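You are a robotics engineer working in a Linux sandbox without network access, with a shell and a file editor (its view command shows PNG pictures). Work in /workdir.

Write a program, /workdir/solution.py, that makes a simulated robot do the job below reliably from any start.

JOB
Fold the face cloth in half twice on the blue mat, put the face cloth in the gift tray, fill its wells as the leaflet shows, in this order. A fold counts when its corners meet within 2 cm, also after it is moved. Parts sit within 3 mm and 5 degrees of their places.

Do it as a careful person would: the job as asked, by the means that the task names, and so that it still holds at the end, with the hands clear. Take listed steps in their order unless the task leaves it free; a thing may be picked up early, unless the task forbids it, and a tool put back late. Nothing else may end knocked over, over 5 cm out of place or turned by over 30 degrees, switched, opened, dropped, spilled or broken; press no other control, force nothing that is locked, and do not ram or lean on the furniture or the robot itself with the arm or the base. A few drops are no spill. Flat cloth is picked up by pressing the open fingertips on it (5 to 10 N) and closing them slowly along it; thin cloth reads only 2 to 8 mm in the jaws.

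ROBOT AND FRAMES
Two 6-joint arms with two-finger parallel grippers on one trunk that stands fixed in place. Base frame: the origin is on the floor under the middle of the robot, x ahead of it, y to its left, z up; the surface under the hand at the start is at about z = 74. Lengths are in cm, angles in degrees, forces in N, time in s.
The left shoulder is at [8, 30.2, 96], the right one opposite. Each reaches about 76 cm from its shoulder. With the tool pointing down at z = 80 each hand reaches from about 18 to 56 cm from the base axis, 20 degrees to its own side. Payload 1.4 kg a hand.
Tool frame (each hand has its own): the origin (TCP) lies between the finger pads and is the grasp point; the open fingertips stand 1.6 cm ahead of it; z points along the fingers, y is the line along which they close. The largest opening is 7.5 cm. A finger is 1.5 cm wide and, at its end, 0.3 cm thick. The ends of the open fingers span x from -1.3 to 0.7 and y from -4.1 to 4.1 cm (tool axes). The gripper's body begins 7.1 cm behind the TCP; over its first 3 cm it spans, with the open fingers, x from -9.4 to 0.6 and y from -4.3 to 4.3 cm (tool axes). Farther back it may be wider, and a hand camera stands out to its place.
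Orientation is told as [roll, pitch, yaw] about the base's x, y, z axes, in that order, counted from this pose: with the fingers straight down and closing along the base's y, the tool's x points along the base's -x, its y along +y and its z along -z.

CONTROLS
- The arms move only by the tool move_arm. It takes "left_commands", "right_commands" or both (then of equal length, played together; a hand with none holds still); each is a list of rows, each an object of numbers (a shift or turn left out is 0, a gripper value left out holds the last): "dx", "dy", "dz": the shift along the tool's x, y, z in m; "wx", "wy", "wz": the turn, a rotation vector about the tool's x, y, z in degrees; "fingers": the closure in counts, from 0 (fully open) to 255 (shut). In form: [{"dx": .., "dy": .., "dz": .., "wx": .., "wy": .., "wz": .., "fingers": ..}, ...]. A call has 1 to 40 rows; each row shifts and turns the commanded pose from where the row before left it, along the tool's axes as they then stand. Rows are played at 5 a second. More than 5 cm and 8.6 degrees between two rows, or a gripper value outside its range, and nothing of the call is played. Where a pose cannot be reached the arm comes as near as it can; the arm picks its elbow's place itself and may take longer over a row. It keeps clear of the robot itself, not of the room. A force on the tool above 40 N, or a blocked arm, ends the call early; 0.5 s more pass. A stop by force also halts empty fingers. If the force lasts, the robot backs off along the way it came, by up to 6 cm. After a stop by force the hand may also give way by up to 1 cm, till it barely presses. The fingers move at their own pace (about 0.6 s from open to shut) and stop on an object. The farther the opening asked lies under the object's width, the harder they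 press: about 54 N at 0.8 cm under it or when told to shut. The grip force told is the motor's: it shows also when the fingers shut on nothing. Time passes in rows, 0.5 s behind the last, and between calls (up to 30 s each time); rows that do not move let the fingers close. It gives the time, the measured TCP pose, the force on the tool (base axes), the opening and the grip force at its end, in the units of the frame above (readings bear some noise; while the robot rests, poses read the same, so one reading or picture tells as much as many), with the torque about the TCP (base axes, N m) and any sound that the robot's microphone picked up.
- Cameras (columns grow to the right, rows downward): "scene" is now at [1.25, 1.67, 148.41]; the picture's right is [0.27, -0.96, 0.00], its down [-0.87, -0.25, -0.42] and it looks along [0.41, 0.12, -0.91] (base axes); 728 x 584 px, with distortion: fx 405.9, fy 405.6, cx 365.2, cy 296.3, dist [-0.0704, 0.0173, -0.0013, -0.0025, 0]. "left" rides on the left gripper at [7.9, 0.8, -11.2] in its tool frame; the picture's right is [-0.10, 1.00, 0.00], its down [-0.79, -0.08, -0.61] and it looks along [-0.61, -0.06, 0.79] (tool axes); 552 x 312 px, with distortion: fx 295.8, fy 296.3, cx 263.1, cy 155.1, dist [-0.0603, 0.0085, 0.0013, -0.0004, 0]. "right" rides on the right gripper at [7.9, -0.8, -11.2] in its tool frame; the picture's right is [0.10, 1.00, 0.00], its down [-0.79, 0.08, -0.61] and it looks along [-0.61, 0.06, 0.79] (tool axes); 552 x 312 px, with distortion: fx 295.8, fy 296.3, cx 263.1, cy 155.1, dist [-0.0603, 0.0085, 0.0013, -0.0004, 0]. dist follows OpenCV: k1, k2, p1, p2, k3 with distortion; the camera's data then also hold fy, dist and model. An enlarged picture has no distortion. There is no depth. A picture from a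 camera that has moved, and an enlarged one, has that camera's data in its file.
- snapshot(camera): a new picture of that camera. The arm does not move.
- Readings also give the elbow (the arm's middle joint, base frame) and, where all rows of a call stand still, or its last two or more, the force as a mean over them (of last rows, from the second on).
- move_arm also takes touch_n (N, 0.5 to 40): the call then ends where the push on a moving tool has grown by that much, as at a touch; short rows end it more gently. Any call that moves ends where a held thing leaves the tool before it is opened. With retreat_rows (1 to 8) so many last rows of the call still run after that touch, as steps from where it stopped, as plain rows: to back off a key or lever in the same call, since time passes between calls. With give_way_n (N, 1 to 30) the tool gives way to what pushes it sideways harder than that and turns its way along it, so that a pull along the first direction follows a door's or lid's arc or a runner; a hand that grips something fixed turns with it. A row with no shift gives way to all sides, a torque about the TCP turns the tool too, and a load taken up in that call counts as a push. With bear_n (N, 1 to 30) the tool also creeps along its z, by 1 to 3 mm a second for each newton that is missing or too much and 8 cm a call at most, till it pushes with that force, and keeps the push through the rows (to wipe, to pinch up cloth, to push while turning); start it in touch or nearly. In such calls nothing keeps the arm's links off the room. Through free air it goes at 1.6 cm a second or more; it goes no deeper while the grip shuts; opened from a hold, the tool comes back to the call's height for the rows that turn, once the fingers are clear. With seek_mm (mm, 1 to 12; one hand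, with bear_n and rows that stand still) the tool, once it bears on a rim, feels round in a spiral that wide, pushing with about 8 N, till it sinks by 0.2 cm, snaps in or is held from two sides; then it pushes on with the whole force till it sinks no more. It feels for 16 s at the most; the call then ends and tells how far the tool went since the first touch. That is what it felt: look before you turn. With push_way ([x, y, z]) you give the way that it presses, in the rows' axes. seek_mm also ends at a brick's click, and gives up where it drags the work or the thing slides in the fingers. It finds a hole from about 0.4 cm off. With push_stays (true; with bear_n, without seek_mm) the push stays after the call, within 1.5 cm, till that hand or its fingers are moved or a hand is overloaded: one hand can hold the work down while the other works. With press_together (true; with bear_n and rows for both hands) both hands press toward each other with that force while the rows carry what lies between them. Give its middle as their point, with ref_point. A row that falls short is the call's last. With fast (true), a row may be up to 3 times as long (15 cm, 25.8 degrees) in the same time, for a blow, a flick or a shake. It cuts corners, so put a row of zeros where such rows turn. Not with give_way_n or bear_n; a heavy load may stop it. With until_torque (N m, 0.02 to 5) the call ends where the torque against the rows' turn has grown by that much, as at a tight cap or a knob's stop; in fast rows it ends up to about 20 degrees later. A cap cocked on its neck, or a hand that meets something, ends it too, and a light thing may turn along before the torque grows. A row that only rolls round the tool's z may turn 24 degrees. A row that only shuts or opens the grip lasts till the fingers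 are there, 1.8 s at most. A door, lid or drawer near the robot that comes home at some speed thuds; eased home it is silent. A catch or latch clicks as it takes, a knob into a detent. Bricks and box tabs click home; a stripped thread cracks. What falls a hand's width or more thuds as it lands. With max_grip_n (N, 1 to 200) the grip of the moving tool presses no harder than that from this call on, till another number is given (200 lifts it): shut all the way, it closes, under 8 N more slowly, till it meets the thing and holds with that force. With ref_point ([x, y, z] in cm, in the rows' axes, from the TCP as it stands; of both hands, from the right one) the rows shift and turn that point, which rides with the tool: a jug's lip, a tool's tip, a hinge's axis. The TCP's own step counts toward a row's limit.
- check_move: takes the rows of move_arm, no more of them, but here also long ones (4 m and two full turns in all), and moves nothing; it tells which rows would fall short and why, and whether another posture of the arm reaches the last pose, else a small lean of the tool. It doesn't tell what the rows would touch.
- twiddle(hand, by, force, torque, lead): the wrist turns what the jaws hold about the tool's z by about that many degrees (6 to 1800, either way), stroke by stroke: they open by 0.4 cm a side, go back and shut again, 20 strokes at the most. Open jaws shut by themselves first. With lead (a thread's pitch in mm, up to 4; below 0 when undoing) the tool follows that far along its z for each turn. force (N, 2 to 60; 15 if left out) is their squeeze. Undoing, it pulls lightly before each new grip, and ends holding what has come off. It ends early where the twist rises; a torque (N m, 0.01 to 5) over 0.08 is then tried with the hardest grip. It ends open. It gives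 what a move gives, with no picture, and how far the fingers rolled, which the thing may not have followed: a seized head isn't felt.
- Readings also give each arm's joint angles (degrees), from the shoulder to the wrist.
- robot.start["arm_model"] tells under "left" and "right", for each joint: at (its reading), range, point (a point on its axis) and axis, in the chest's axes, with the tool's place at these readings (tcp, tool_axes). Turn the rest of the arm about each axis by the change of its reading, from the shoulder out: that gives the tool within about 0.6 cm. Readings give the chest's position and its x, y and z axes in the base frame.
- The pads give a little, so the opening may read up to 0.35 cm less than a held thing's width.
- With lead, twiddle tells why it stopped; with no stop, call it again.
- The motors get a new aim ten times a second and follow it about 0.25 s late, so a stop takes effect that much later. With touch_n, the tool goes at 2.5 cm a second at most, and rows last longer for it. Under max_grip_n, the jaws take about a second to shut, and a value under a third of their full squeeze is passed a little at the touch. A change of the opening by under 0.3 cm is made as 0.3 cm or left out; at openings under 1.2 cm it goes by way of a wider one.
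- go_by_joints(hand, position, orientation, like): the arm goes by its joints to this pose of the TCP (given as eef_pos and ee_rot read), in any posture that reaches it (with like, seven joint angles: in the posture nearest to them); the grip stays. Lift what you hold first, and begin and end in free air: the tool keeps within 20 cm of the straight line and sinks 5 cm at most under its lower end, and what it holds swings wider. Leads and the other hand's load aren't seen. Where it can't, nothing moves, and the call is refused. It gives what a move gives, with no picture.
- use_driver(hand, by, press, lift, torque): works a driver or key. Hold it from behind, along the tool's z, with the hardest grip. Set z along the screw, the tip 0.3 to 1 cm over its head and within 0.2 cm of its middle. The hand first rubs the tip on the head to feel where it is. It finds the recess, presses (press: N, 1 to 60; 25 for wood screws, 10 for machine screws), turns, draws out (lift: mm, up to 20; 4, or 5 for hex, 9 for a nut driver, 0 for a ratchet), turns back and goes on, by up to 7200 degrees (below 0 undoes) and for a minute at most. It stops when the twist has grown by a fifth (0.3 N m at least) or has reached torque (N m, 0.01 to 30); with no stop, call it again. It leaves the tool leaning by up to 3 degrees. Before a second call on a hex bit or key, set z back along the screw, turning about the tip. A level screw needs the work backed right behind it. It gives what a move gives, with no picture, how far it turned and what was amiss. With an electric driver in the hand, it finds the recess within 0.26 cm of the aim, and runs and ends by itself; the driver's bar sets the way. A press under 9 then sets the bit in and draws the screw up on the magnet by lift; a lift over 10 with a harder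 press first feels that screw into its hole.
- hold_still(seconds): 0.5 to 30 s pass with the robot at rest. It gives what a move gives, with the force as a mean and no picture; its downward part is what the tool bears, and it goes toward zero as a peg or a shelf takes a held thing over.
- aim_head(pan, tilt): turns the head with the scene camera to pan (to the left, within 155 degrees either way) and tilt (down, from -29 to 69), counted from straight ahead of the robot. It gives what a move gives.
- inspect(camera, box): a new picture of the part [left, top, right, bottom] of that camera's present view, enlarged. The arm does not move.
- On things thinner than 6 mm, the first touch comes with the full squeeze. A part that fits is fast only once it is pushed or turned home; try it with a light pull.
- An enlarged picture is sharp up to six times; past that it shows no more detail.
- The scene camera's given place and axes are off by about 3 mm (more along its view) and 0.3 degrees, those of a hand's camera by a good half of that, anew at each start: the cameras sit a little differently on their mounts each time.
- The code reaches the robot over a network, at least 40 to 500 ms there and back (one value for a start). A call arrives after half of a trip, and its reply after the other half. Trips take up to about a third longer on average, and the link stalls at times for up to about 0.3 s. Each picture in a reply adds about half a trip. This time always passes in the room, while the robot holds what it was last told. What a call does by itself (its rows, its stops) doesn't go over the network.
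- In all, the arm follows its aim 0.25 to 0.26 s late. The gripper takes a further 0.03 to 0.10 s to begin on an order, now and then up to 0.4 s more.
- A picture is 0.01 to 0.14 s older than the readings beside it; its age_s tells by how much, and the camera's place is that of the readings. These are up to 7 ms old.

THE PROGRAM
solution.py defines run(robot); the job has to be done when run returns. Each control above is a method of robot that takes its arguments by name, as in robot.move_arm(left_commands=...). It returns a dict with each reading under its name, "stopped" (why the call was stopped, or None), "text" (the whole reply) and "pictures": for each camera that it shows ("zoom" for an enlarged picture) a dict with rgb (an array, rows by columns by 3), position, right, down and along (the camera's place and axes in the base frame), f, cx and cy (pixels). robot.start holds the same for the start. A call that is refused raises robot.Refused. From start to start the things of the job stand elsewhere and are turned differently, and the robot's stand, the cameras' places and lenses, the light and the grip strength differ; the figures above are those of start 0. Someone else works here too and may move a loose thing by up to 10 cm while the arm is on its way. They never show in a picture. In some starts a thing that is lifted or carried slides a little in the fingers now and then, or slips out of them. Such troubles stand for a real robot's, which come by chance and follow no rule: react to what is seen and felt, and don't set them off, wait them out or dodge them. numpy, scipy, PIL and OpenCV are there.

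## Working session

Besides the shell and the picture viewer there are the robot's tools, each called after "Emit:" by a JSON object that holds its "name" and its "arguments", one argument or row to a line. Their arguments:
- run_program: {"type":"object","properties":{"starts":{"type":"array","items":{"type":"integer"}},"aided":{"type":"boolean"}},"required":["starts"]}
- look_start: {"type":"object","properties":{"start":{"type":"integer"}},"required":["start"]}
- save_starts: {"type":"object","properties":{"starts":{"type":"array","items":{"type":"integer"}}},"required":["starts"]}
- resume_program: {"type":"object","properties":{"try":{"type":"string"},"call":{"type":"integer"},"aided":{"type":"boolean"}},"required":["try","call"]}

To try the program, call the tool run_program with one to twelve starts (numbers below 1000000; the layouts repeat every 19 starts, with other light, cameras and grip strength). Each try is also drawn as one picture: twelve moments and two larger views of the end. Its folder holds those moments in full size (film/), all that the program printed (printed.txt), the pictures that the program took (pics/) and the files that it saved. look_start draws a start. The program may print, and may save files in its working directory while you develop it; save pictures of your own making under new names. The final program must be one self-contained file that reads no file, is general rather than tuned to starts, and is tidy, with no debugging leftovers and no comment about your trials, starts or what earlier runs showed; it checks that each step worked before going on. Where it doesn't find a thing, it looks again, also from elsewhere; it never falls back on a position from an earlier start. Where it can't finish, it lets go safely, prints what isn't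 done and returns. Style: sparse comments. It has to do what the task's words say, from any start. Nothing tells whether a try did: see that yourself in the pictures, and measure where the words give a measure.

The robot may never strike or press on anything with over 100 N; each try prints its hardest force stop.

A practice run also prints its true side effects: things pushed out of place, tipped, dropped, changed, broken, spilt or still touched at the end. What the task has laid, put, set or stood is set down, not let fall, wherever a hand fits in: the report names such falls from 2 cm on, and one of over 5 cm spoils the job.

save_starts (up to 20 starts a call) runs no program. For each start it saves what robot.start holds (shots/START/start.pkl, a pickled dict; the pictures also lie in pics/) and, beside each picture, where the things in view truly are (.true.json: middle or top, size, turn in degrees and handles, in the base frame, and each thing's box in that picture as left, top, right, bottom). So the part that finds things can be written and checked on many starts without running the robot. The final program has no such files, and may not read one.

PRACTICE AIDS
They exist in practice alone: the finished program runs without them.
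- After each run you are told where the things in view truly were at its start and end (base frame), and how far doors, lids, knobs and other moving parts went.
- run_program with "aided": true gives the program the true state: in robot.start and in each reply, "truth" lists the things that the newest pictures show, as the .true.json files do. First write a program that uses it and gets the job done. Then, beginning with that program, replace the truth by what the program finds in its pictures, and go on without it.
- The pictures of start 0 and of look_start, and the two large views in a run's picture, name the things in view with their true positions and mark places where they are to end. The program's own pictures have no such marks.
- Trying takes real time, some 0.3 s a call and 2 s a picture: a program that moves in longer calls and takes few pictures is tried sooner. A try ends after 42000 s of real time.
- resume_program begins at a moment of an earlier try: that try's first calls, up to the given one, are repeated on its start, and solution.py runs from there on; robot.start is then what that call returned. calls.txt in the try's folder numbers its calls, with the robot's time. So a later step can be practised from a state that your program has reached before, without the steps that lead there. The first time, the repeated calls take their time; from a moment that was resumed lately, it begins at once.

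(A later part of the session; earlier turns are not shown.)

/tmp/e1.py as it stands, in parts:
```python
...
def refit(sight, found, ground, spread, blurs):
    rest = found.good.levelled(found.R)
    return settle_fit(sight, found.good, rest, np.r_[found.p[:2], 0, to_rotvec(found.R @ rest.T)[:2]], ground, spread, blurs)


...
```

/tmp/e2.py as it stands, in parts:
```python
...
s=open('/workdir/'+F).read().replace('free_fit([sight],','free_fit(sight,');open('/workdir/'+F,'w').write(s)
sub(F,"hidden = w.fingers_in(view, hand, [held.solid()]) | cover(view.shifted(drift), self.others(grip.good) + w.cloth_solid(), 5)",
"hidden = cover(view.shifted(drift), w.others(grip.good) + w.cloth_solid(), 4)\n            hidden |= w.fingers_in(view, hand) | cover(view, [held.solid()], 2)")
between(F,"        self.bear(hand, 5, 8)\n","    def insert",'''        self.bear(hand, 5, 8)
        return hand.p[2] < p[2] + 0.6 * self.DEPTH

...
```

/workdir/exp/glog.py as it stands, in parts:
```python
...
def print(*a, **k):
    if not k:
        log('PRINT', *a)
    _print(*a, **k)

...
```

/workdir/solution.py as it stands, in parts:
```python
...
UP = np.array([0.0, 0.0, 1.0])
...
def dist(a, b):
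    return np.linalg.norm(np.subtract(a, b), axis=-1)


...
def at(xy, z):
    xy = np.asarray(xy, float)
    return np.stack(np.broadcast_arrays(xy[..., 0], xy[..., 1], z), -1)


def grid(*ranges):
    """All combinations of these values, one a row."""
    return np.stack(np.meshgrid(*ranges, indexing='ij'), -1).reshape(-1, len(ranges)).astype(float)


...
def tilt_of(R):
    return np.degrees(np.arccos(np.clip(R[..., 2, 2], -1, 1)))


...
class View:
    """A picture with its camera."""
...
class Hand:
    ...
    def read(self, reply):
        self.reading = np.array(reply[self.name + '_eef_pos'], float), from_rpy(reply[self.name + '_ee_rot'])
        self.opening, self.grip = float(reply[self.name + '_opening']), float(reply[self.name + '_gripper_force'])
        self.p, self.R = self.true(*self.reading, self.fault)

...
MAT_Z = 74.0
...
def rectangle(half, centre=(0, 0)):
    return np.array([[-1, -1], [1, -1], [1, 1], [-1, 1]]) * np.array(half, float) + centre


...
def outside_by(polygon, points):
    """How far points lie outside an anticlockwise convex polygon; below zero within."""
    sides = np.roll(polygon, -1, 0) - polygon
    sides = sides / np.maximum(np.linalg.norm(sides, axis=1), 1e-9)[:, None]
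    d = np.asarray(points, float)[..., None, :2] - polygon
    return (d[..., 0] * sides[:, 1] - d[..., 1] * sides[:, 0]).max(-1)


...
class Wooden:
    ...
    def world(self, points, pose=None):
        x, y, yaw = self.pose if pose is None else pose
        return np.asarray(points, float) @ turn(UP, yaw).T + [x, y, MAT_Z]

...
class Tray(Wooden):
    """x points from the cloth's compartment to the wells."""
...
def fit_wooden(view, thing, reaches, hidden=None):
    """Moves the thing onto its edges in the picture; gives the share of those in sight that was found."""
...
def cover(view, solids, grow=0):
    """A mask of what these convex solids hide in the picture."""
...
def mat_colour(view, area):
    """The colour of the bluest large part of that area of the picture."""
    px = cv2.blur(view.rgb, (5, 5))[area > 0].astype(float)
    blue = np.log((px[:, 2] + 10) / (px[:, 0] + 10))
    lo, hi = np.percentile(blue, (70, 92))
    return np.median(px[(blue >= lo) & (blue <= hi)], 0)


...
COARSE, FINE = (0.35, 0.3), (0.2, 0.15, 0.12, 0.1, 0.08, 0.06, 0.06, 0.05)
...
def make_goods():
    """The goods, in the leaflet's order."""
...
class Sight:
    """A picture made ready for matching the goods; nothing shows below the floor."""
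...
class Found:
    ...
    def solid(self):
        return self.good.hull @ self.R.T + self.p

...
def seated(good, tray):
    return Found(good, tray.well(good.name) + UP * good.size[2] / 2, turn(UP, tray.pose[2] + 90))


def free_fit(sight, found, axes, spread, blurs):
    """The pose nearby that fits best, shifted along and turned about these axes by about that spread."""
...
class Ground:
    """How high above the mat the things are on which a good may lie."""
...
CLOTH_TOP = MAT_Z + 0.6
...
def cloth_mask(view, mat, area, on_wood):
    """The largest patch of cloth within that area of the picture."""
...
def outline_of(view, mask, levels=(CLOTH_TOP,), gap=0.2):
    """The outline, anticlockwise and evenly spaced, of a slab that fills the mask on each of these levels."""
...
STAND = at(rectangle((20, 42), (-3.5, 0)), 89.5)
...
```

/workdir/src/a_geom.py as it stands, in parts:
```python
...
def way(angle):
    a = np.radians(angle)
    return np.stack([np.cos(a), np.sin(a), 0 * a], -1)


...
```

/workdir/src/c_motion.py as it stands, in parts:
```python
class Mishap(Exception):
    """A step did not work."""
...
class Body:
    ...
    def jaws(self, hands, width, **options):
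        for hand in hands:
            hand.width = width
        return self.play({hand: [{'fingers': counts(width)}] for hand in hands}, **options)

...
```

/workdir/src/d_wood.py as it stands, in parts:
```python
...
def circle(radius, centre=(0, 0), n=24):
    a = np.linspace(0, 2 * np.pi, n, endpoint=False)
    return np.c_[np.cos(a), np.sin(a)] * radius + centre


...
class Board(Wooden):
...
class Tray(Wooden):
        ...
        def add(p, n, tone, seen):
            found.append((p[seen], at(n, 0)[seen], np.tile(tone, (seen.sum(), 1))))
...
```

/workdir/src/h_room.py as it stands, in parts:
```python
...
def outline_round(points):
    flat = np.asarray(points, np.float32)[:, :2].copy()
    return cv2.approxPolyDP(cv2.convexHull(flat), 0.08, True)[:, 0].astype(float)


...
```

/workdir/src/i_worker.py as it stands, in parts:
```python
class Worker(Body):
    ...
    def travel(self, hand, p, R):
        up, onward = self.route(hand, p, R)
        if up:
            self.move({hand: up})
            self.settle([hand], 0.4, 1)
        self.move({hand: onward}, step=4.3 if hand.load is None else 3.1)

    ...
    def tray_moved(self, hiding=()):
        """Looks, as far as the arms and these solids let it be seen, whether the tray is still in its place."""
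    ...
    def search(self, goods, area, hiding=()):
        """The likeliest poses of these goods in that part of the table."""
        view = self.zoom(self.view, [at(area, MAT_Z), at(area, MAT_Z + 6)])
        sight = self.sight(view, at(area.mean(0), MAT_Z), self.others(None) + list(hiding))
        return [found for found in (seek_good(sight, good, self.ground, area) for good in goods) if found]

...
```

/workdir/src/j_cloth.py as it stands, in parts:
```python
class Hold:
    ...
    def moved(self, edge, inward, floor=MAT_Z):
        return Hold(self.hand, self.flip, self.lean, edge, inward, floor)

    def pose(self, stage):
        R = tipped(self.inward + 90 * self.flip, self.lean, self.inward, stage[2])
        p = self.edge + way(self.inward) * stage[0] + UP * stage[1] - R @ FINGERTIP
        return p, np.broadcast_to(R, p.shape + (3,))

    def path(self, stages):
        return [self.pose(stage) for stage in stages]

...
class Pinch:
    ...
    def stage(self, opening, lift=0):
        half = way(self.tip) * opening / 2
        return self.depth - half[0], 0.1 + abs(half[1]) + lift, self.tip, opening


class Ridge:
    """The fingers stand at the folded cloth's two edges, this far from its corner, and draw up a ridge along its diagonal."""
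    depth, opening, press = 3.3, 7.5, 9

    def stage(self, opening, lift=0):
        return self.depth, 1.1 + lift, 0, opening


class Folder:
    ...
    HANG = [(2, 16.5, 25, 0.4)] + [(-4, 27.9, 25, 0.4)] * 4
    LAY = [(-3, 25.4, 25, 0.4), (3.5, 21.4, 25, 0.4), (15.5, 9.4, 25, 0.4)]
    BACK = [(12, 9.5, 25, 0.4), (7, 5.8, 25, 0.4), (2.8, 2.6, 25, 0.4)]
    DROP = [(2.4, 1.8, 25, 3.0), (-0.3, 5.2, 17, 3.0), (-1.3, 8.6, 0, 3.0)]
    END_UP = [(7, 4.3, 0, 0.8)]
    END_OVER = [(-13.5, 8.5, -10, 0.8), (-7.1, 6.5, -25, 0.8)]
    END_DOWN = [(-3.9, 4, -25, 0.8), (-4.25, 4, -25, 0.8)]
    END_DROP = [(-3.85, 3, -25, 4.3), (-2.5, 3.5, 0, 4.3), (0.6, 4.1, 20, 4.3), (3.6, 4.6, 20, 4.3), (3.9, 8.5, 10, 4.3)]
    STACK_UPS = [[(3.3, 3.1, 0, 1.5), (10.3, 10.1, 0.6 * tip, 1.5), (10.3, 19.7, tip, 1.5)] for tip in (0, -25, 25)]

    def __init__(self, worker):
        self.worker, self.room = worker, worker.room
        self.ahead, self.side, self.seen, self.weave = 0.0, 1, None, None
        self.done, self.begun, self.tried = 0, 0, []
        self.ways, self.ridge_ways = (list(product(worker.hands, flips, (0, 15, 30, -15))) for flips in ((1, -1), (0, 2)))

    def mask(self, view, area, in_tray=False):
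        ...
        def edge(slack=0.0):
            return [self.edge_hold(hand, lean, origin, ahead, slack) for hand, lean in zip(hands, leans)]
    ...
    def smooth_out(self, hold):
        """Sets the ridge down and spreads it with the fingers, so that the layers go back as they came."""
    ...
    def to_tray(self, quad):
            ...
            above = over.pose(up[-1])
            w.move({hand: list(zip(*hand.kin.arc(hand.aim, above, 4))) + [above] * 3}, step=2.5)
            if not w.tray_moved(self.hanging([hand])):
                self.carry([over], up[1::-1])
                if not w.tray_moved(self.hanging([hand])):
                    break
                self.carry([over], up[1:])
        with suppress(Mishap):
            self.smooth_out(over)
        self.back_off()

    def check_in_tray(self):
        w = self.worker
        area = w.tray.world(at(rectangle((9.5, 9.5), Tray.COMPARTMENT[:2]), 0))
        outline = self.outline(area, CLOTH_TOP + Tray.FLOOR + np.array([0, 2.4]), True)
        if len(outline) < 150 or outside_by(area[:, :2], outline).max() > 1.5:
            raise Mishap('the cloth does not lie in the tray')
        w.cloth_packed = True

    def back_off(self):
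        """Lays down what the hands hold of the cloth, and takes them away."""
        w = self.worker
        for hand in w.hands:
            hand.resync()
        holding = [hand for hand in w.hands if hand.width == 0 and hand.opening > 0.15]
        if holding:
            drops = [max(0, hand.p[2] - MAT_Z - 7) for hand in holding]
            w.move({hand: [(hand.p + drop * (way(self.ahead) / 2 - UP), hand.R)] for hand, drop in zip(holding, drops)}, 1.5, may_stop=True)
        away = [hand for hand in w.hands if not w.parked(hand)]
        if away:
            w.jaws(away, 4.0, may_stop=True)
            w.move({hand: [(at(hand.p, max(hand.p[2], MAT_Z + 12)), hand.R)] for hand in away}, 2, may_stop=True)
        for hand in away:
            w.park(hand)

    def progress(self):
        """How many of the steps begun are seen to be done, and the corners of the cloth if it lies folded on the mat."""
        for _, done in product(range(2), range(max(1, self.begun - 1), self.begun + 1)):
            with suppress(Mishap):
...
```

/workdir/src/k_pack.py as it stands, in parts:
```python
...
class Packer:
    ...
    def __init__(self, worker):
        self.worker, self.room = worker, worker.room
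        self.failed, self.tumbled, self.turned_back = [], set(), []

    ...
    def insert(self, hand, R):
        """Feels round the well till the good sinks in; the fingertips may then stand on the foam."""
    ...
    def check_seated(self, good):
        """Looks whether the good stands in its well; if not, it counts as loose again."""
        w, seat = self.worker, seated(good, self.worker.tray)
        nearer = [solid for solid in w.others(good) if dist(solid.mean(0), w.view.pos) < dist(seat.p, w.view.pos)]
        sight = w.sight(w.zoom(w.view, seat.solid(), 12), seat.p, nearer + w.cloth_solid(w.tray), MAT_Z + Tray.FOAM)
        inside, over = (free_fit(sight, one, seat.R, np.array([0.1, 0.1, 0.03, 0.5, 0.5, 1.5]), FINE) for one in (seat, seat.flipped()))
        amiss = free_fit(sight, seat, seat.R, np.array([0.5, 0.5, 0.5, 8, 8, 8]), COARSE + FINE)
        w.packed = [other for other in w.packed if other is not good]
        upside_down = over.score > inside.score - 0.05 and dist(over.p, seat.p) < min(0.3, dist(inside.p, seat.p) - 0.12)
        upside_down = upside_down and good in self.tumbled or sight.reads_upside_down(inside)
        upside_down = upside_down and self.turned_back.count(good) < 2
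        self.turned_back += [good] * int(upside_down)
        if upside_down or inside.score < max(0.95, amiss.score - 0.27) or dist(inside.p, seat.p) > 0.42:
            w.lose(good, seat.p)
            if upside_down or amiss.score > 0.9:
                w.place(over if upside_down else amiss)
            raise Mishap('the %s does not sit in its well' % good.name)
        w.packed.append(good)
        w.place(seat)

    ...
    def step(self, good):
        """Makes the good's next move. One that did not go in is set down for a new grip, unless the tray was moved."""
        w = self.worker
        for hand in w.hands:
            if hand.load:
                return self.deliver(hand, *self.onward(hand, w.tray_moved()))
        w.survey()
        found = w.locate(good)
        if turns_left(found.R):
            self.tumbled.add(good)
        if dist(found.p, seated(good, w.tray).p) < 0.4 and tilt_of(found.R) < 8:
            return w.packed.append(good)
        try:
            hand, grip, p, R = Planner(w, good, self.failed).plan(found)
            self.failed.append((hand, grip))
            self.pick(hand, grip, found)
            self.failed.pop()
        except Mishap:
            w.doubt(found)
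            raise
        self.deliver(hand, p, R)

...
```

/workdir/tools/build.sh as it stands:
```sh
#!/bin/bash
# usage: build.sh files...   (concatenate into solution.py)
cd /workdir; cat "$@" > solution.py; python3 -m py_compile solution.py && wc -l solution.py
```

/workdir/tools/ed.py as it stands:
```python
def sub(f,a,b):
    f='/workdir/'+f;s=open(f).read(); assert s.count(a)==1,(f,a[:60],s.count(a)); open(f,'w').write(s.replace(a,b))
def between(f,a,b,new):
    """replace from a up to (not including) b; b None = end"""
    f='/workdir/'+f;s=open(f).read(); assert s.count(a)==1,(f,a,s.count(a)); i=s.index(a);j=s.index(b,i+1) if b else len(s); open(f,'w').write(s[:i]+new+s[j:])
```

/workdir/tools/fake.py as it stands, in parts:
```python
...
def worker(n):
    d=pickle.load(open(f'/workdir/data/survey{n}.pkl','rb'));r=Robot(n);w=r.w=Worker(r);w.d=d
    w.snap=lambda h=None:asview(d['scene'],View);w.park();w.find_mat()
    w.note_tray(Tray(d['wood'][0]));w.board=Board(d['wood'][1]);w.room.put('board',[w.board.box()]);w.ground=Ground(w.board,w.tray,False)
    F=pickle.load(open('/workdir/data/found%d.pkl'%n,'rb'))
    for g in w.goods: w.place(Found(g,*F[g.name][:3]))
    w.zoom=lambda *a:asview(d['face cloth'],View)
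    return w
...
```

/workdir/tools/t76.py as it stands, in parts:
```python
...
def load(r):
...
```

View /workdir/pics/t051.png

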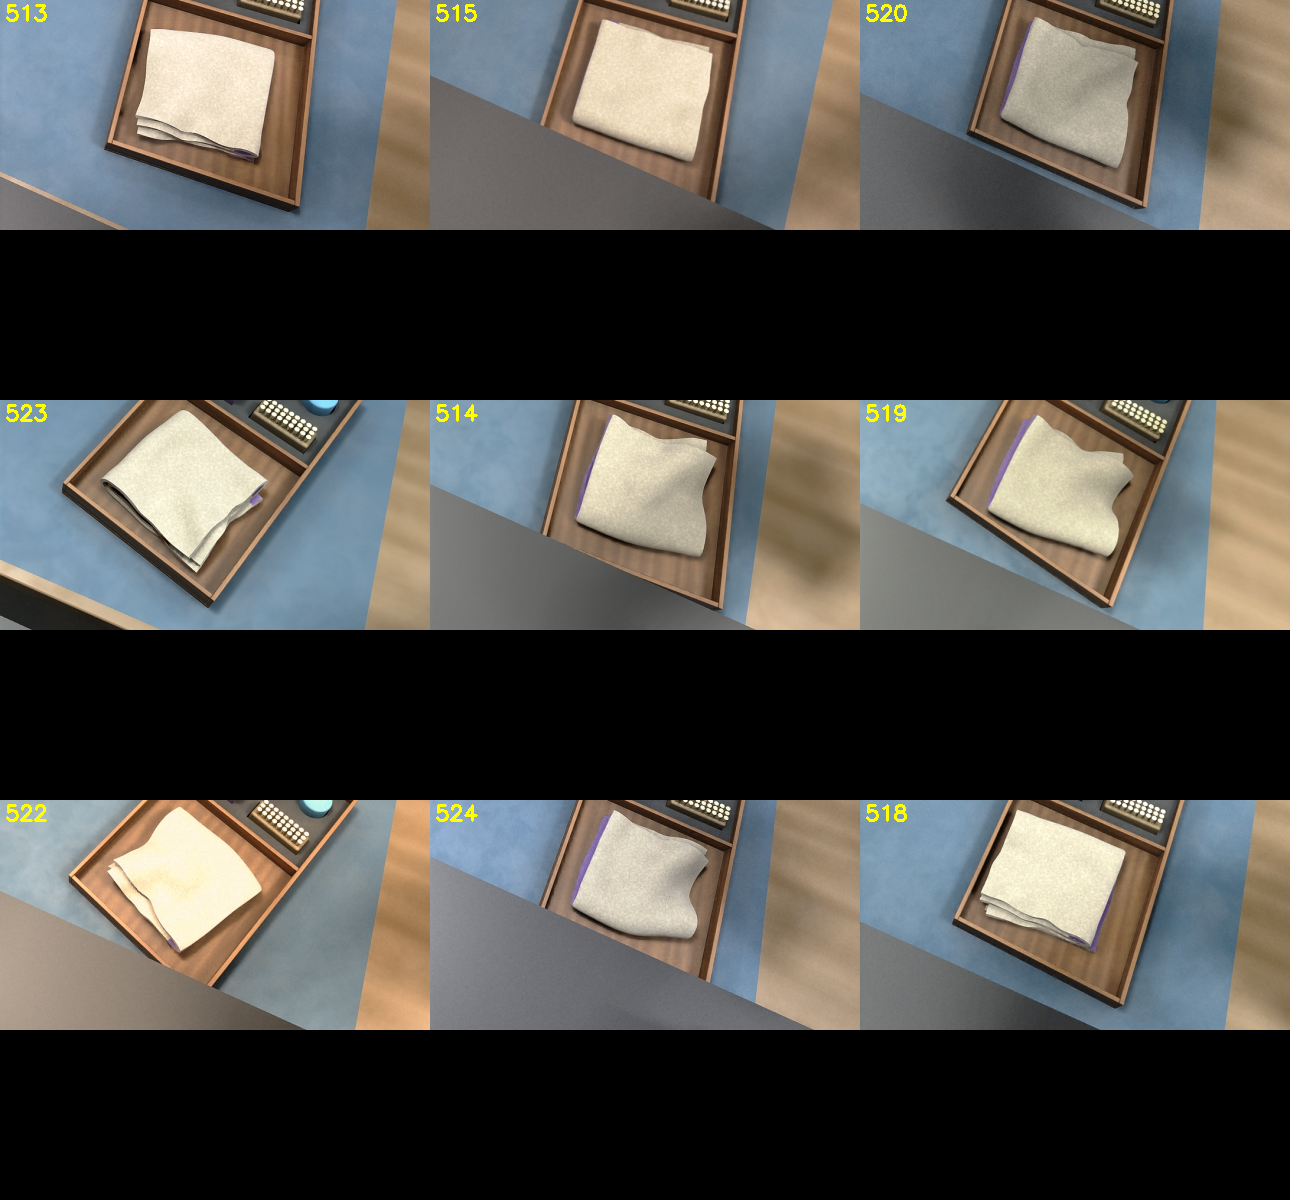

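```bash
cd /workdir; sed -n 1,75p src/g_clothsee.py; grep -n "def outline_round" -A6 src/*.py; grep -n "def outside_by" -A8 src/*.py; grep -n "FOAM\|COMPARTMENT =" src/d_wood.py | head -4; grep -n "def asview" -A12 tools/*.py | head -20; grep -n "^class View" -A22 src/a_geom.py; cat runs/051_start521/pics/224_zoom.json | head -c 500
python3 - <<'EOF'
import glob, cv2, numpy as np
ims=[cv2.imread('runs/051_start521/pics/%s.png'%n) for n in ('213_right','224_zoom')]+[cv2.imread(sorted(glob.glob('runs/051_start%d/pics/*.png'%s))[-4]) for s in (521,520,519)]
cv2.imwrite('pics/tin521.png',np.hstack([cv2.resize(i,(int(i.shape[1]*260/i.shape[0]),260)) for i in ims]))
EOF
```

```text
CLOTH_SIDE = 27.6
CLOTH_TOP = MAT_Z + 0.6


def cloth_and_mat(view, mat):
    """For each pixel, how likely it shows cloth, and the mat; in deep shade the two differ by hue alone."""
    shares = colour_shares(view, mat)
    rgb = cv2.GaussianBlur(view.rgb, (0, 0), 1.2) + 4.0
    warmth = np.log(rgb[..., 0] / rgb[..., 1] * mat[1] / mat[0])
    shade = rgb[..., 1] < 0.75 * exposed_like(view, mat)[1]
    cloth = shares['cream'] + shares['purple'] + shares['white'] + 0.5 * shares['wood']
    return np.maximum(cloth, shade & (warmth > 0.16)), np.maximum(shares['mat'], shade & (warmth < 0.07))


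def warm_share(view, area):
    """For each pixel, from 0 to 1, whether its hue is that of the cloth or of the mat; that area shows both."""
    red, green, blue = np.moveaxis(cv2.GaussianBlur(view.rgb, (0, 0), 1.0) + 2.0, -1, 0)
    warmth = np.log(red * red / (green * blue))
    cold, warm = np.percentile(warmth[area] if area.any() else warmth, (12, 80))
    return np.clip(2 * (warmth - cold) / np.clip(warm - cold, 0.4, 0.8) - 0.5, 0, 1)


def cloth_mask(view, mat, area, on_wood):
    """The largest patch of cloth within that area of the picture."""
    cloth = sum(map(colour_shares(view, mat).get, ('cream', 'purple', 'white'))) if on_wood else cloth_and_mat(view, mat)[0]
    mask = ndi.binary_opening((cloth > 0.4) & (area > 0)).astype(np.uint8)
    slit = cv2.getStructuringElement(cv2.MORPH_ELLIPSE, (1 + 2 * int(0.7 * view.f[0] / (view.pos[2] - MAT_Z)),) * 2)
    patches, count = ndi.label(cv2.morphologyEx(mask, cv2.MORPH_CLOSE, slit))
    if not count:
        return np.zeros_like(area)
    best = 1 + ndi.sum(cloth, patches, np.arange(1, count + 1)).argmax()
    return ndi.binary_fill_holes(patches == best).astype(np.uint8)


def outline_of(view, mask, levels=(CLOTH_TOP,), gap=0.2):
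    """The outline, anticlockwise and evenly spaced, of a slab that fills the mask on each of these levels."""
    rows, cols = np.nonzero(mask[::4, ::4])
    if len(rows) < 20:
        return np.zeros((0, 2))
    seen = view.on_level(4 * np.c_[cols, rows], levels[0])[:, :2]
    cell, low = 0.08, seen.min(0) - 2
    x, y = np.meshgrid(*(np.arange(a, min(b, a + 60), cell) for a, b in zip(low, seen.max(0) + 2)))
    plan = np.min([sample(mask * 255, view.project(at(np.dstack([x, y]), z))) for z in levels], 0)
    contours = cv2.findContours((plan > 127).astype(np.uint8), cv2.RETR_EXTERNAL, cv2.CHAIN_APPROX_NONE)[0]
    if not contours or max(map(len, contours)) < 60:
        return np.zeros((0, 2))
    points = ndi.gaussian_filter1d(low + cell * max(contours, key=len)[:, 0], 1, axis=0, mode='wrap')
    if cv2.contourArea(points.astype(np.float32), True) < 0:
        points = points[::-1]
    run = np.r_[0, np.cumsum(np.linalg.norm(np.diff(points, axis=0), axis=1))]
    return np.stack([np.interp(np.arange(0, run[-1], gap), run, c) for c in points.T], -1)


def edge_offsets(view, cloth, mat, ends, out, z, span=3.0):
    """How far out from the line between these ends the cloth meets the mat, at each end; None where too little shows."""
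    runs, steps = np.linspace(0.03, 0.97, 48), np.arange(-span, span, 0.05)
    px = view.project(at(ends[0] + runs[:, None, None] * (ends[1] - ends[0]) + steps[:, None] * out[:2], z))
    inside, outside = (ndi.uniform_filter1d(sample(share.astype(np.float32), px), 12, axis=1) for share in (cloth, mat))
    score = np.minimum(inside[:, :-16], outside[:, 16:]) + 0.2 * (inside[:, :-16] - inside[:, 16:] - abs(inside[:, 8:-8] - 0.5))
    seen = score.max(1) > 0.65
    runs, offsets = runs[seen], steps[8:-8][score.argmax(1)][seen]
    if len(runs) < 12 or np.ptp(runs) < 0.4:
        return None
    return least_squares(lambda x: x[0] + (x[1] - x[0]) * runs - offsets, [np.median(offsets)] * 2, loss='cauchy', f_scale=0.15).x


def fit_line(points):
    """A point on the best line, its direction (as the points run), and the points' scatter."""
    mean = points.mean(0)
    _, s, vt = np.linalg.svd(points - mean, full_matrices=False)
    return mean, vt[0] * np.sign(vt[0] @ (points[-1] - points[0])), s[1] / np.sqrt(len(points))


src/h_room.py:30:def outline_round(points):
src/h_room.py-31-    flat = np.asarray(points, np.float32)[:, :2].copy()
src/h_room.py-32-    return cv2.approxPolyDP(cv2.convexHull(flat), 0.08, True)[:, 0].astype(float)
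src/h_room.py-33-
src/h_room.py-34-
src/h_room.py-35-class Room:
src/h_room.py-36-    """What stands on and round the table, as upright prisms."""
src/d_wood.py:26:def outside_by(polygon, points):
src/d_wood.py-27-    """How far points lie outside an anticlockwise convex polygon; below zero within."""
src/d_wood.py-28-    sides = np.roll(polygon, -1, 0) - polygon
src/d_wood.py-29-    sides = sides / np.maximum(np.linalg.norm(sides, axis=1), 1e-9)[:, None]
src/d_wood.py-30-    d = np.asarray(points, float)[..., None, :2] - polygon
src/d_wood.py-31-    return (d[..., 0] * sides[:, 1] - d[..., 1] * sides[:, 0]).max(-1)
src/d_wood.py-32-
src/d_wood.py-33-
src/d_wood.py-34-def sample(image, px):
76:    FLOOR, FOAM = 0.52, 1.68
77:    COMPARTMENT = np.array([-6.5, 0.0, FLOOR])
88:        parts = [at(wall, self.HEIGHT) for wall in walls] + [at(self.INLAY, self.FOAM), at(self.OUTLINE, self.FLOOR)]
103:        depth = depth_in(self.INLAY, brim, self.FOAM)
tools/lib.py:19:def asview(d,V):
tools/lib.py-20-    v=V.__new__(V); v.__dict__.update(d); return v
tools/lib.py-21-def timed_pics(r):
tools/lib.py-22-    """[(time, path)] of the pictures that a run took"""
tools/lib.py-23-    calls=[x.split() for x in open(f'/workdir/runs/{r}/calls.txt') if x[0].isdigit()]
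tools/lib.py-24-    ts=[float(x[1]) for x in calls if x[3] in('inspect','snapshot')]
tools/lib.py-25-    fs=[f for f in sorted(glob.glob(f'/workdir/runs/{r}/pics/*.png'),key=lambda f:int(os.path.basename(f).split('_')[0])) if not os.path.basename(f).startswith('000')]
tools/lib.py-26-    return list(zip(ts,fs))
--
tools/t92.py:6:def asview(d):
tools/t92.py-7-    v=View.__new__(View);v.__dict__.update(d);return v
tools/t92.py-8-def fingers(view,p,R,o): return cover(view,[s@R.T+p for s in finger_solids(o)],4)
tools/t92.py-9-if __name__=='__main__':
tools/t92.py-10-    out=[]
tools/t92.py-11-    for f in sorted(glob.glob('/workdir/data/r0*/g*_feel.pkl')):
tools/t92.py-12-        d=pickle.load(open(f,'rb'))
tools/t92.py-13-        if 'tray' not in d or 'gift tray' not in d['truth']: continue
tools/t92.py-14-        t,tr=d['truth'].get(NAMES[d['name']]),d['truth']['gift tray']
tools/t92.py-15-        if t is None or t['time']<max(x['time'] for x in d['truth'].values())-0.5: continue
tools/t92.py-16-        tray=Tray(d['tray']);g=G[d['name']]
82:class View:
83-    """A picture with its camera."""
84-
85-    def __init__(self, pic):
86-        self.rgb = pic['rgb']
87-        self.pos = np.array(pic['position'], float)
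88-        u, _, vt = np.linalg.svd(np.array([pic['right'], pic['down'], pic['along']], float).T)
89-        self.R = u @ vt
90-        self.f = np.array([pic['f'], pic.get('fy', pic['f'])], float)
91-        self.c = np.array([pic['cx'], pic['cy']], float)
92-        self.dist = np.array(pic.get('dist', np.zeros(5)), float)
93-        self.h, self.w = self.rgb.shape[:2]
94-
95-    def _distort(self, x, y):
96-        k1, k2, p1, p2, k3 = self.dist
97-        r2 = np.minimum(x * x + y * y, 2.0)
98-        k = 1 + r2 * (k1 + r2 * (k2 + r2 * k3))
99-        return (x * k + 2 * p1 * x * y + p2 * (r2 + 2 * x * x),
100-                y * k + p1 * (r2 + 2 * y * y) + 2 * p2 * x * y)
101-
102-    def project(self, points):
103-        q = (np.asarray(points, float) - self.pos) @ self.R
104-        z = np.maximum(q[..., 2], 1e-3)
{"position": [1.69, 2.79, 149.19], "right": [0.4066, -0.9136, 0.0], "down": [-0.7753, -0.345, -0.529], "along": [0.4833, 0.2151, -0.8486], "f": 4637.1, "cx": -2062.0, "cy": -196.8, "age_s": 0.042}
```

View /workdir/pics/tin521.png

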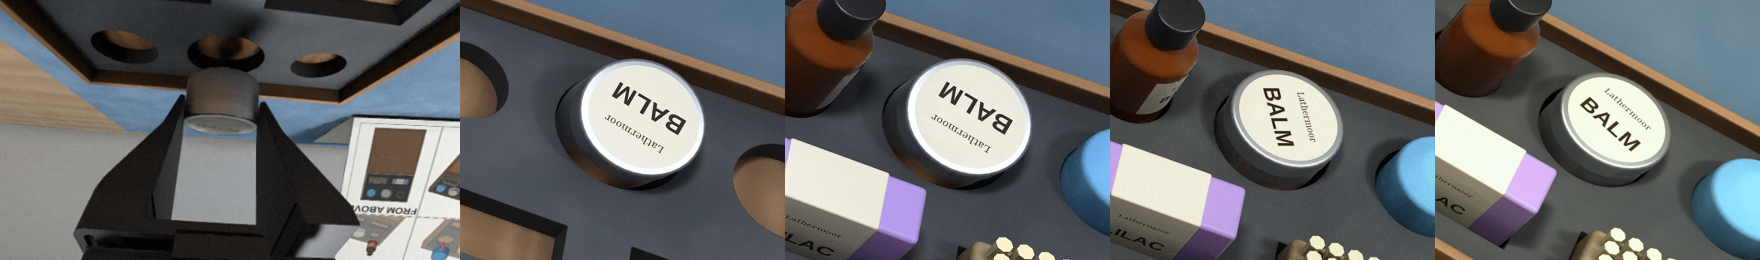

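```bash
cd /workdir; cat > /tmp/c.py <<'EOF'
import glob, json, sys
exec(open('/workdir/solution.py').read())
TR={513:(43.5,-9.2,-85),514:(34.8,-13.6,-87),515:(33.3,1.6,-84),516:(38.4,-16,-104),517:(35.1,-18,-82),518:(38.9,-7.7,-94),519:(37.6,-21,-102),520:(36.3,-16.1,-89),521:(39,-21.5,-89),522:(35.4,-2.5,-110),523:(47.3,-3,-107),524:(32.6,-17.4,-93)}
def V(f):
    d=json.load(open(f[:-4]+'.json')); d['rgb']=cv2.imread(f)[...,::-1].copy(); return View(d)
goods=make_goods()
for s in map(int,sys.argv[1:]):
    x,y,a=TR[s]
    fs=sorted(glob.glob('runs/051_start%d/pics/*.png'%s))
    sc=V([f for f in fs if 'scene' in f and '/000' not in f][0]); mat=mat_colour(sc, cover(sc, [at(rectangle((18, 35), (42, 20)), MAT_Z)]))
    v=V(fs[-6]); tray=Tray(np.array([x,y,a+90.]))
    cs=[tray.world(grid((-14.7, 1.7), (-8.2, 8.2), (0.5, 4.0)))]
    q=fit_wooden(v,tray,(10,6,4,3,2),cover(v,[STAND]+cs+[seated(g,tray).solid() for g in goods],2))
    area=tray.world(at(rectangle((9.5, 9.5), Tray.COMPARTMENT[:2]), 0))
    shown=cover(v,[area,area+UP*3])&~cover(v,[STAND]+[seated(g,tray).solid() for g in goods],2)
    o=outline_of(v,cloth_mask(v,mat,shown,True),CLOTH_TOP+Tray.FLOOR+np.array([0,2.4]))
    o1=outline_of(v,cloth_mask(v,mat,shown,True),[CLOTH_TOP+Tray.FLOOR+1.2])
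    dent=[-outside_by(cv2.convexHull(p.astype(np.float32))[:,0],p).min() for p in (o,o1)]
    out='%d fit %.2f dent %.2f %.2f |'%(s,q,*dent)
    for g,f in zip(goods,fs[-4:]+fs[-5:-4]):
        if g.name not in ('tin','fizzer'): continue
        vv=V(f); seat=seated(g,tray)
        nearer=[seated(h,tray).solid() for h in goods if h is not g and dist(seated(h,tray).p,sc.pos)<dist(seat.p,sc.pos)]
        sight=Sight(vv,mat,seat.p,cover(vv,nearer+cs),MAT_Z+Tray.FOAM)
        inside=free_fit(sight,seat,seat.R,np.array([0.1,0.1,0.03,0.5,0.5,1.5]),FINE)
        amiss=free_fit(sight,seat,seat.R,np.array([0.5,0.5,0.5,8,8,8]),COARSE+FINE)
        out+=' %s in %.2f d%.2f t%.1f free %.2f d%.2f t%.1f |'%(g.name,inside.score,dist(inside.p,seat.p),tilt_of(inside.R),amiss.score,dist(amiss.p,seat.p),tilt_of(amiss.R))
    print(out,flush=True)
EOF
(python3 /tmp/c.py 513 514 515 516 517 518 > /tmp/c1.txt 2>&1 &) ; python3 /tmp/c.py 519 520 521 522 523 524; sleep 2; cat /tmp/c1.txt; grep -h "seat tin\|seat fizzer" runs/049_*/log.txt runs/048_*/log.txt | awk '{print $3,$4,$5,$6,$7,$8,$9,$10,$11,$12,$13,$14,$15,$16,$17,$18}' | awk 'NR%2==1' | cut -c1-90 | head -40
```

```text
519 fit 0.85 dent 1.85 1.87 | tin in 1.37 d0.08 t0.1 free 1.38 d0.11 t1.6 | fizzer in 1.39 d0.08 t0.0 free 1.40 d0.15 t1.6 |
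520 fit 0.84 dent 0.64 0.66 | tin in 1.37 d0.03 t0.0 free 1.38 d0.07 t2.1 | fizzer in 1.38 d0.12 t0.1 free 1.38 d0.19 t0.7 |
521 fit 0.97 dent 0.73 0.73 | tin in 1.22 d0.27 t2.7 free 1.37 d0.37 t13.9 | fizzer in 1.39 d0.10 t0.1 free 1.40 d0.12 t1.7 |
522 fit 0.93 dent 1.01 1.04 | tin in 1.35 d0.10 t0.1 free 1.35 d0.11 t1.0 | fizzer in 1.38 d0.07 t0.0 free 1.39 d0.16 t1.6 |
523 fit 0.95 dent 0.78 0.91 | tin in 1.37 d0.12 t0.1 free 1.38 d0.25 t1.0 | fizzer in 1.39 d0.12 t0.0 free 1.39 d0.17 t1.6 |
524 fit 0.78 dent 1.44 1.46 | tin in 1.35 d0.12 t0.3 free 1.37 d0.21 t0.6 | fizzer in 1.39 d0.04 t0.0 free 1.39 d0.08 t0.4 |
513 fit 0.93 dent 0.52 0.53 | tin in 1.36 d0.09 t0.1 free 1.37 d0.21 t2.1 | fizzer in 1.38 d0.12 t0.1 free 1.39 d0.24 t2.5 |
514 fit 0.84 dent 1.46 1.50 | tin in 1.37 d0.02 t0.1 free 1.38 d0.05 t1.7 | fizzer in 1.38 d0.15 t0.1 free 1.39 d0.15 t1.1 |
515 fit 0.89 dent 0.49 0.50 | tin in 1.36 d0.10 t0.1 free 1.38 d0.20 t1.3 | fizzer in 1.36 d0.08 t0.0 free 1.37 d0.35 t0.8 |
516 fit 0.93 dent 0.88 0.90 | tin in 1.36 d0.03 t0.1 free 1.37 d0.16 t3.1 | fizzer in 1.38 d0.05 t0.0 free 1.39 d0.24 t0.8 |
517 fit 0.91 dent 0.66 0.67 | tin in 1.37 d0.17 t0.1 free 1.38 d0.18 t1.0 | fizzer in 1.38 d0.18 t0.0 free 1.39 d0.21 t0.1 |
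518 fit 1.00 dent 0.40 0.40 | tin in 1.36 d0.20 t0.1 free 1.38 d0.23 t2.5 | fizzer in 1.39 d0.06 t0.0 free 1.39 d0.17 t0.8 |
tin in 1.37 (0.6) free 1.38 d[1 0 0] t4 [55.4 2.1 75.9] t0 y174.0 WELL[0
fizzer in 1.39 (1.1) free 1.39 d[1 1 0] t2 [55.9 -4.1 76.1] t0 y-13.0 WELL[0
tin in 1.37 (0.4) free 1.36 d[1 0 0] t2 [55.4 2.1 75.9] t0 y174.0 WELL[0
fizzer in 1.38 (1.1) free 1.38 d[2 1 0] t2 [55.9 -4.1 76.1] t0 y-13.0 WELL[0
tin in 1.36 (1.6) free 1.37 d[-1 -1 1] t1 [ 47.6 -28.3 75.9] t0 y111.0
fizzer in 1.38 (1.7) free 1.39 d[ 0 0 -2] t2 [ 47.3 -34.4 76.1] t0
tin in 1.36 (1.4) free 1.37 d[-1 -1 1] t1 [ 47.6 -28.3 75.9] t0 y111.0
fizzer in 1.37 (1.5) free 1.38 d[ 0 0 -2] t1 [ 47.3 -34.4 76.1] t0
tin in 1.36 (1.6) free 1.38 d[-1 -1 0] t2 [ 48.3 -18.6 75.9] t0 y25.0
tin in 1.37 (0.3) free 1.38 d[-1 0 1] t1 [49.6 -6.7 75.9] t0 y-133.0 WELL[
fizzer in 1.39 (0.4) free 1.39 d[ 0 0 -1] t2 [ 49.3 -13.1 76.1] t0
tin in 1.37 (0.2) free 1.38 d[0 0 0] t0 [49.6 -6.7 75.9] t0 y-133.0 WELL[1
fizzer in 1.38 (0.4) free 1.38 d[ 1 -1 -1] t2 [ 49.3 -13.1 76.1] t0
tin in 1.36 (1.6) free 1.38 d[ 1 -2 0] t3 [ 46. -13.8 75.9] t0
fizzer in 1.39 (1.0) free 1.40 d[0 1 0] t1 [ 46.6 -19.8 76.1] t0 y92.0
tin in 1.36 (1.8) free 1.38 d[ 1 -2 0] t3 [ 46.1 -13.8 75.9] t0
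fizzer in 1.38 (1.1) free 1.38 d[ 2 1 -1] t0 [ 46.6 -19.8 76.1] t0
tin in 1.37 (0.8) free 1.38 d[ 0 -1 0] t3 [45.6 -8.1 75.9] t0 y-71.0
tin in 1.36 (0.8) free 1.37 d[-2 0 1] t2 [ 48. -14.8 75.9] t0 y2.0
fizzer in 1.38 (1.5) free 1.39 d[ 0 0 -2] t1 [ 46.5 -20.8 76.1] t0
tin in 1.36 (0.6) free 1.37 d[-1 0 1] t2 [ 48. -14.8 75.9] t0 y2.0
fizzer in 1.37 (1.3) free 1.38 d[ 2 -1 -5] t1 [ 46.5 -20.8 76.1] t0
tin in 1.35 (2.1) free 1.37 d[ 1 -2 0] t1 [56.4 -7.9 75.9] t0 y12.0
fizzer in 1.39 (1.1) free 1.40 d[1 0 0] t2 [ 57. -13.9 76.1] t0 y48.0
tin in 1.35 (2.2) free 1.37 d[ 1 -3 0] t1 [56.4 -7.9 75.9] t0 y12.0
fizzer in 1.38 (1.4) free 1.39 d[2 0 0] t2 [ 57. -14. 76.1] t0 y48.0
tin in 1.36 (1.6) free 1.38 d[-1 0 -1] t1 [ 47.5 -12.5 75.9] t0 y130.0
fizzer in 1.36 (1.1) free 1.37 d[ 0 1 -1] t2 [ 47.9 -18.9 76.1] t0
tin in 1.36 (0.3) free 1.38 d[-1 0 1] t2 [ 47.5 -12.5 75.9] t0 y130.0
fizzer in 1.38 (0.6) free 1.38 d[ 1 0 -1] t2 [ 47.9 -18.9 76.1] t0
tin in 1.37 (0.7) free 1.38 d[0 1 0] t1 [46. 3.3 75.9] t0 y-77.0 WELL[1
fizzer in 1.39 (1.0) free 1.40 d[ 0 1 -1] t1 [46.6 -3. 76.1] t0 y41.0
tin in 1.37 (0.6) free 1.38 d[0 1 0] t1 [46. 3.3 75.9] t0 y-77.0 WELL[1
fizzer in 1.38 (1.0) free 1.39 d[ 0 1 -1] t2 [46.6 -3. 76.1] t0 y41.0
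tin in 1.38 (0.5) free 1.38 d[ 1 -1 0] t1 [ 50.6 -19.1 75.9] t0
fizzer in 1.39 (0.5) free 1.39 d[ 1 0 -1] t1 [ 48.9 -25.1 76.1] t0
tin in 1.38 (0.6) free 1.38 d[ 1 -1 0] t1 [ 50.6 -19.1 75.9] t0
fizzer in 1.38 (0.7) free 1.38 d[ 1 -1 -1] t0 [ 48.9 -25.1 76.1] t0
tin in 1.35 (2.2) free 1.37 d[ 2 -2 0] t2 [ 47.8 -16.2 75.9] t0
fizzer in 1.38 (2.4) free 1.40 d[ 2 -2 1] t2 [ 48.5 -22.4 76.1] t0
```

```bash
cd /workdir; cp -r src old/src_051; cat > /tmp/e.py <<'EOF'
import sys, re
sys.path.insert(0, 'tools')
from ed import *
f = 'src/j_cloth.py'
sub(f, "depth, opening, press = 3.3, 7.5, 9", "depth, opening, press = 3.5, 7.5, 9")
sub(f, "[[(3.3, 3.1, 0, 1.5), (10.3, 10.1, 0.6 * tip, 1.5), (10.3, 19.7, tip, 1.5)]", "[[(3.5, 3.1, 0, 1.5), (10.5, 10.1, 0.6 * tip, 1.5), (10.5, 19.5, tip, 1.5)]")
sub(f, """            self.smooth_out(over)
        self.back_off()

    def check_in_tray(self):
        w = self.worker
        area = w.tray.world(at(rectangle((9.5, 9.5), Tray.COMPARTMENT[:2]), 0))
        outline = self.outline(area, CLOTH_TOP + Tray.FLOOR + np.array([0, 2.4]), True)
        if len(outline) < 150 or outside_by(area[:, :2], outline).max() > 1.5:
            raise Mishap('the cloth does not lie in the tray')
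        w.cloth_packed = True
""", """            self.smooth_out(over)
        self.back_off()
        self.flatten(over)

    def flatten(self, hold):
        \"\"\"A ridge that still stands draws the cloth's edges in; it is then spread once more, from farther inside.\"\"\"
        w = self.worker
        for run, dent in ((1.4, 0.95), (2.0, 1.2)):
            outline = self.tray_outline()
            if outside_by(outline_round(outline), outline).min() > -dent or w.tray_moved():
                break
            print('Smoothing the cloth in the tray.')
            inside = hold.moved(hold.edge + way(hold.inward) * run, hold.inward, hold.edge[2])
            w.jaws([hold.hand], 3.0)
            w.travel(hold.hand, *inside.pose(self.STACK.stage(3.0, 5)))
            self.smooth_out(inside)
            self.back_off()

    def tray_outline(self):
        \"\"\"The cloth's outline, if it lies within the tray's compartment.\"\"\"
        area = self.worker.tray.world(at(rectangle((9.5, 9.5), Tray.COMPARTMENT[:2]), 0))
        outline = self.outline(area, CLOTH_TOP + Tray.FLOOR + np.array([0, 2.4]), True)
        if len(outline) < 150 or outside_by(area[:, :2], outline).max() > 1.5:
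            raise Mishap('the cloth does not lie in the tray')
        return outline

    def check_in_tray(self):
        self.tray_outline()
        self.worker.cloth_packed = True
""")
f = 'src/k_pack.py'
sub(f, "self.failed, self.tumbled, self.turned_back = [], set(), []", "self.failed, self.tumbled, self.turned_back, self.askew = [], set(), [], set()")
sub(f, """        if upside_down or inside.score < max(0.95, amiss.score - 0.27) or dist(inside.p, seat.p) > 0.42:
""", """        if tilt_of(amiss.R) > 7 and amiss.score > inside.score + 0.08:
            self.askew.add(good)
        if upside_down or good in self.askew or inside.score < max(0.95, amiss.score - 0.27) or dist(inside.p, seat.p) > 0.42:
""")
sub(f, """        if dist(found.p, seated(good, w.tray).p) < 0.4 and tilt_of(found.R) < 8:
""", """        if dist(found.p, seated(good, w.tray).p) < 0.4 and tilt_of(found.R) < 8 and good not in self.askew:
""")
sub(f, """            self.failed.pop()
""", """            self.failed.pop()
            self.askew.discard(good)
""")
EOF
python3 /tmp/e.py; tools/build.sh src/*.py
python3 - <<'EOF'
import glob,re
n=0
for f in sorted(glob.glob('runs/04*/log.txt')):
    L=[l for l in open(f) if re.search(r'  seat \w+ in',l)]
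    for l in L[::2] if int(f[5:8])>=46 else L:
        m=re.search(r'seat (\w+) in ([\d.]+) \(([\d.]+)\) free ([\d.]+) d\[.*?\] t(\d+)',l)
        if not m: continue
        n+=1
        if int(m[5])>=6 and float(m[4])>float(m[2])+0.05: print(f[5:17],l.strip()[10:130])
print(n)
EOF
cat > /tmp/c2.py <<'EOF'
exec(open('/tmp/c.py').read().split('for s in map')[0])
s=521;x,y,a=TR[s]
fs=sorted(glob.glob('runs/051_start%d/pics/*.png'%s))
sc=V([f for f in fs if 'scene' in f and '/000' not in f][0]); mat=mat_colour(sc, cover(sc, [at(rectangle((18, 35), (42, 20)), MAT_Z)]))
v=V('runs/051_start521/pics/223_zoom.png'); tray=Tray(np.array([x,y,a+90.])); fit_wooden(v,tray,(10,6,4,3,2),cover(v,[STAND,tray.world(grid((-14.7, 1.7), (-8.2, 8.2), (0.5, 4.0)))],2))
g=goods[0]; seat=seated(g,tray); vv=V('runs/051_start521/pics/224_zoom.png')
sight=Sight(vv,mat,seat.p,cover(vv,[]),MAT_Z+Tray.FOAM)
amiss=free_fit(sight,seat,seat.R,np.array([0.5,0.5,0.5,8,8,8]),COARSE+FINE); print('amiss',amiss.p,tilt_of(amiss.R),amiss.score)
ground=Ground(Board(np.array([34.2,45.4,-1.])),tray,True); sight=Sight(vv,mat,seat.p,cover(vv,[]))
a=refit(sight,amiss,ground,(0.3,0.3,3,3,3),(0.2,0.15,0.1,0.08,0.08)); print('follow',a.p,tilt_of(a.R),a.score)
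b=refit(sight,a,ground,(0.2,0.2,3,6,6),FINE); print('close',b.p,tilt_of(b.R),b.score, seat.p)
o=circle(5,(0,0)); print(outside_by(outline_round(o),o).min())
EOF
python3 /tmp/c2.py
```

```text
2418 solution.py
046_start441    seat brush in 1.41 (1.6) free 1.52 d[ 4 -2 -1] t13 [ 42.1 -21.7  76.2] t0 y-82.0 WELL[-1 -1]
046_start441    seat soap in 1.23 (1.5) free 1.31 d[ 12  -3 -15] t9 [ 40.8 -12.3  76.8] t0 y98.0 WELL[-1  0]
046_start441    seat brush in 1.41 (1.7) free 1.52 d[ 4 -2 -1] t13 [ 42.1 -21.7  76.2] t0 y-82.0 WELL[-1 -1]
046_start448    seat brush in 1.52 (2.1) free 1.63 d[ 2 -4 -5] t6 [ 39.1 -22.3  76.2] t0 y88.0 WELL[ 1 -1]
047_start453    seat brush in 1.17 (1.9) free 1.34 d[  3  -3 -11] t7 [ 40.1 -19.2  76.2] t0 y-87.0 WELL[ 0 -1]
047_start453    seat brush in 1.11 (1.8) free 1.22 d[ 4 -1 -1] t13 [ 40.  -19.1  76.2] t0 y-86.0 WELL[-1  1]
047_start453    seat brush in 1.14 (2.3) free 1.34 d[  3  -4 -10] t7 [ 39.8 -18.4  76.2] t0 y-87.0 WELL[-1  1]
047_start453    seat brush in 1.21 (1.6) free 1.39 d[  4  -4 -11] t8 [ 39.9 -18.3  76.2] t0 y-88.0 WELL[0 0]
047_start453     seat brush in 1.22 (1.6) free 1.36 d[  4  -4 -11] t9 [ 39.9 -18.3  76.2] t0 y-88.0 WELL[0 0]
047_start460    seat brush in 1.46 (1.7) free 1.57 d[ 1 -3 -5] t7 [ 42.2 -21.8  76.2] t0 y97.0 WELL[-1 -1]
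047_start460    seat brush in 1.45 (1.5) free 1.56 d[ 1 -3 -5] t7 [ 42.3 -21.8  76.2] t0 y97.0 WELL[ 0 -1]
049_start487    seat soap in 1.25 (1.3) free 1.31 d[ 10   0 -10] t6 [49.   6.1 76.8] t0 y-85.0 WELL[ 1 -1]
049_start488    seat brush in 1.41 (1.5) free 1.63 d[  3  -4 -11] t6 [ 41.2 -32.6  76.2] t0 y88.0 WELL[0 1]
049_start491    seat brush in 1.37 (1.5) free 1.55 d[  3  -4 -11] t9 [ 40.3 -18.9  76.2] t0 y-86.0 WELL[0 0]
049_start495    seat soap in 1.26 (1.7) free 1.34 d[ 11  -4 -14] t6 [41.2 -8.4 76.8] t0 y92.0 WELL[0 1]
288
amiss [ 51.53234873 -21.59650502  76.23166521] 13.540466814541292 1.3738743410691099
follow [ 51.45871539 -21.37759516  76.48820089] 17.713273286862677 1.3818584327224546
close [ 51.47433109 -21.3891232   76.49326675] 17.90032115438017 1.3650589924672873 [ 51.41246234 -21.38630875  75.92      ]
-1.7477977064299777e-07
```

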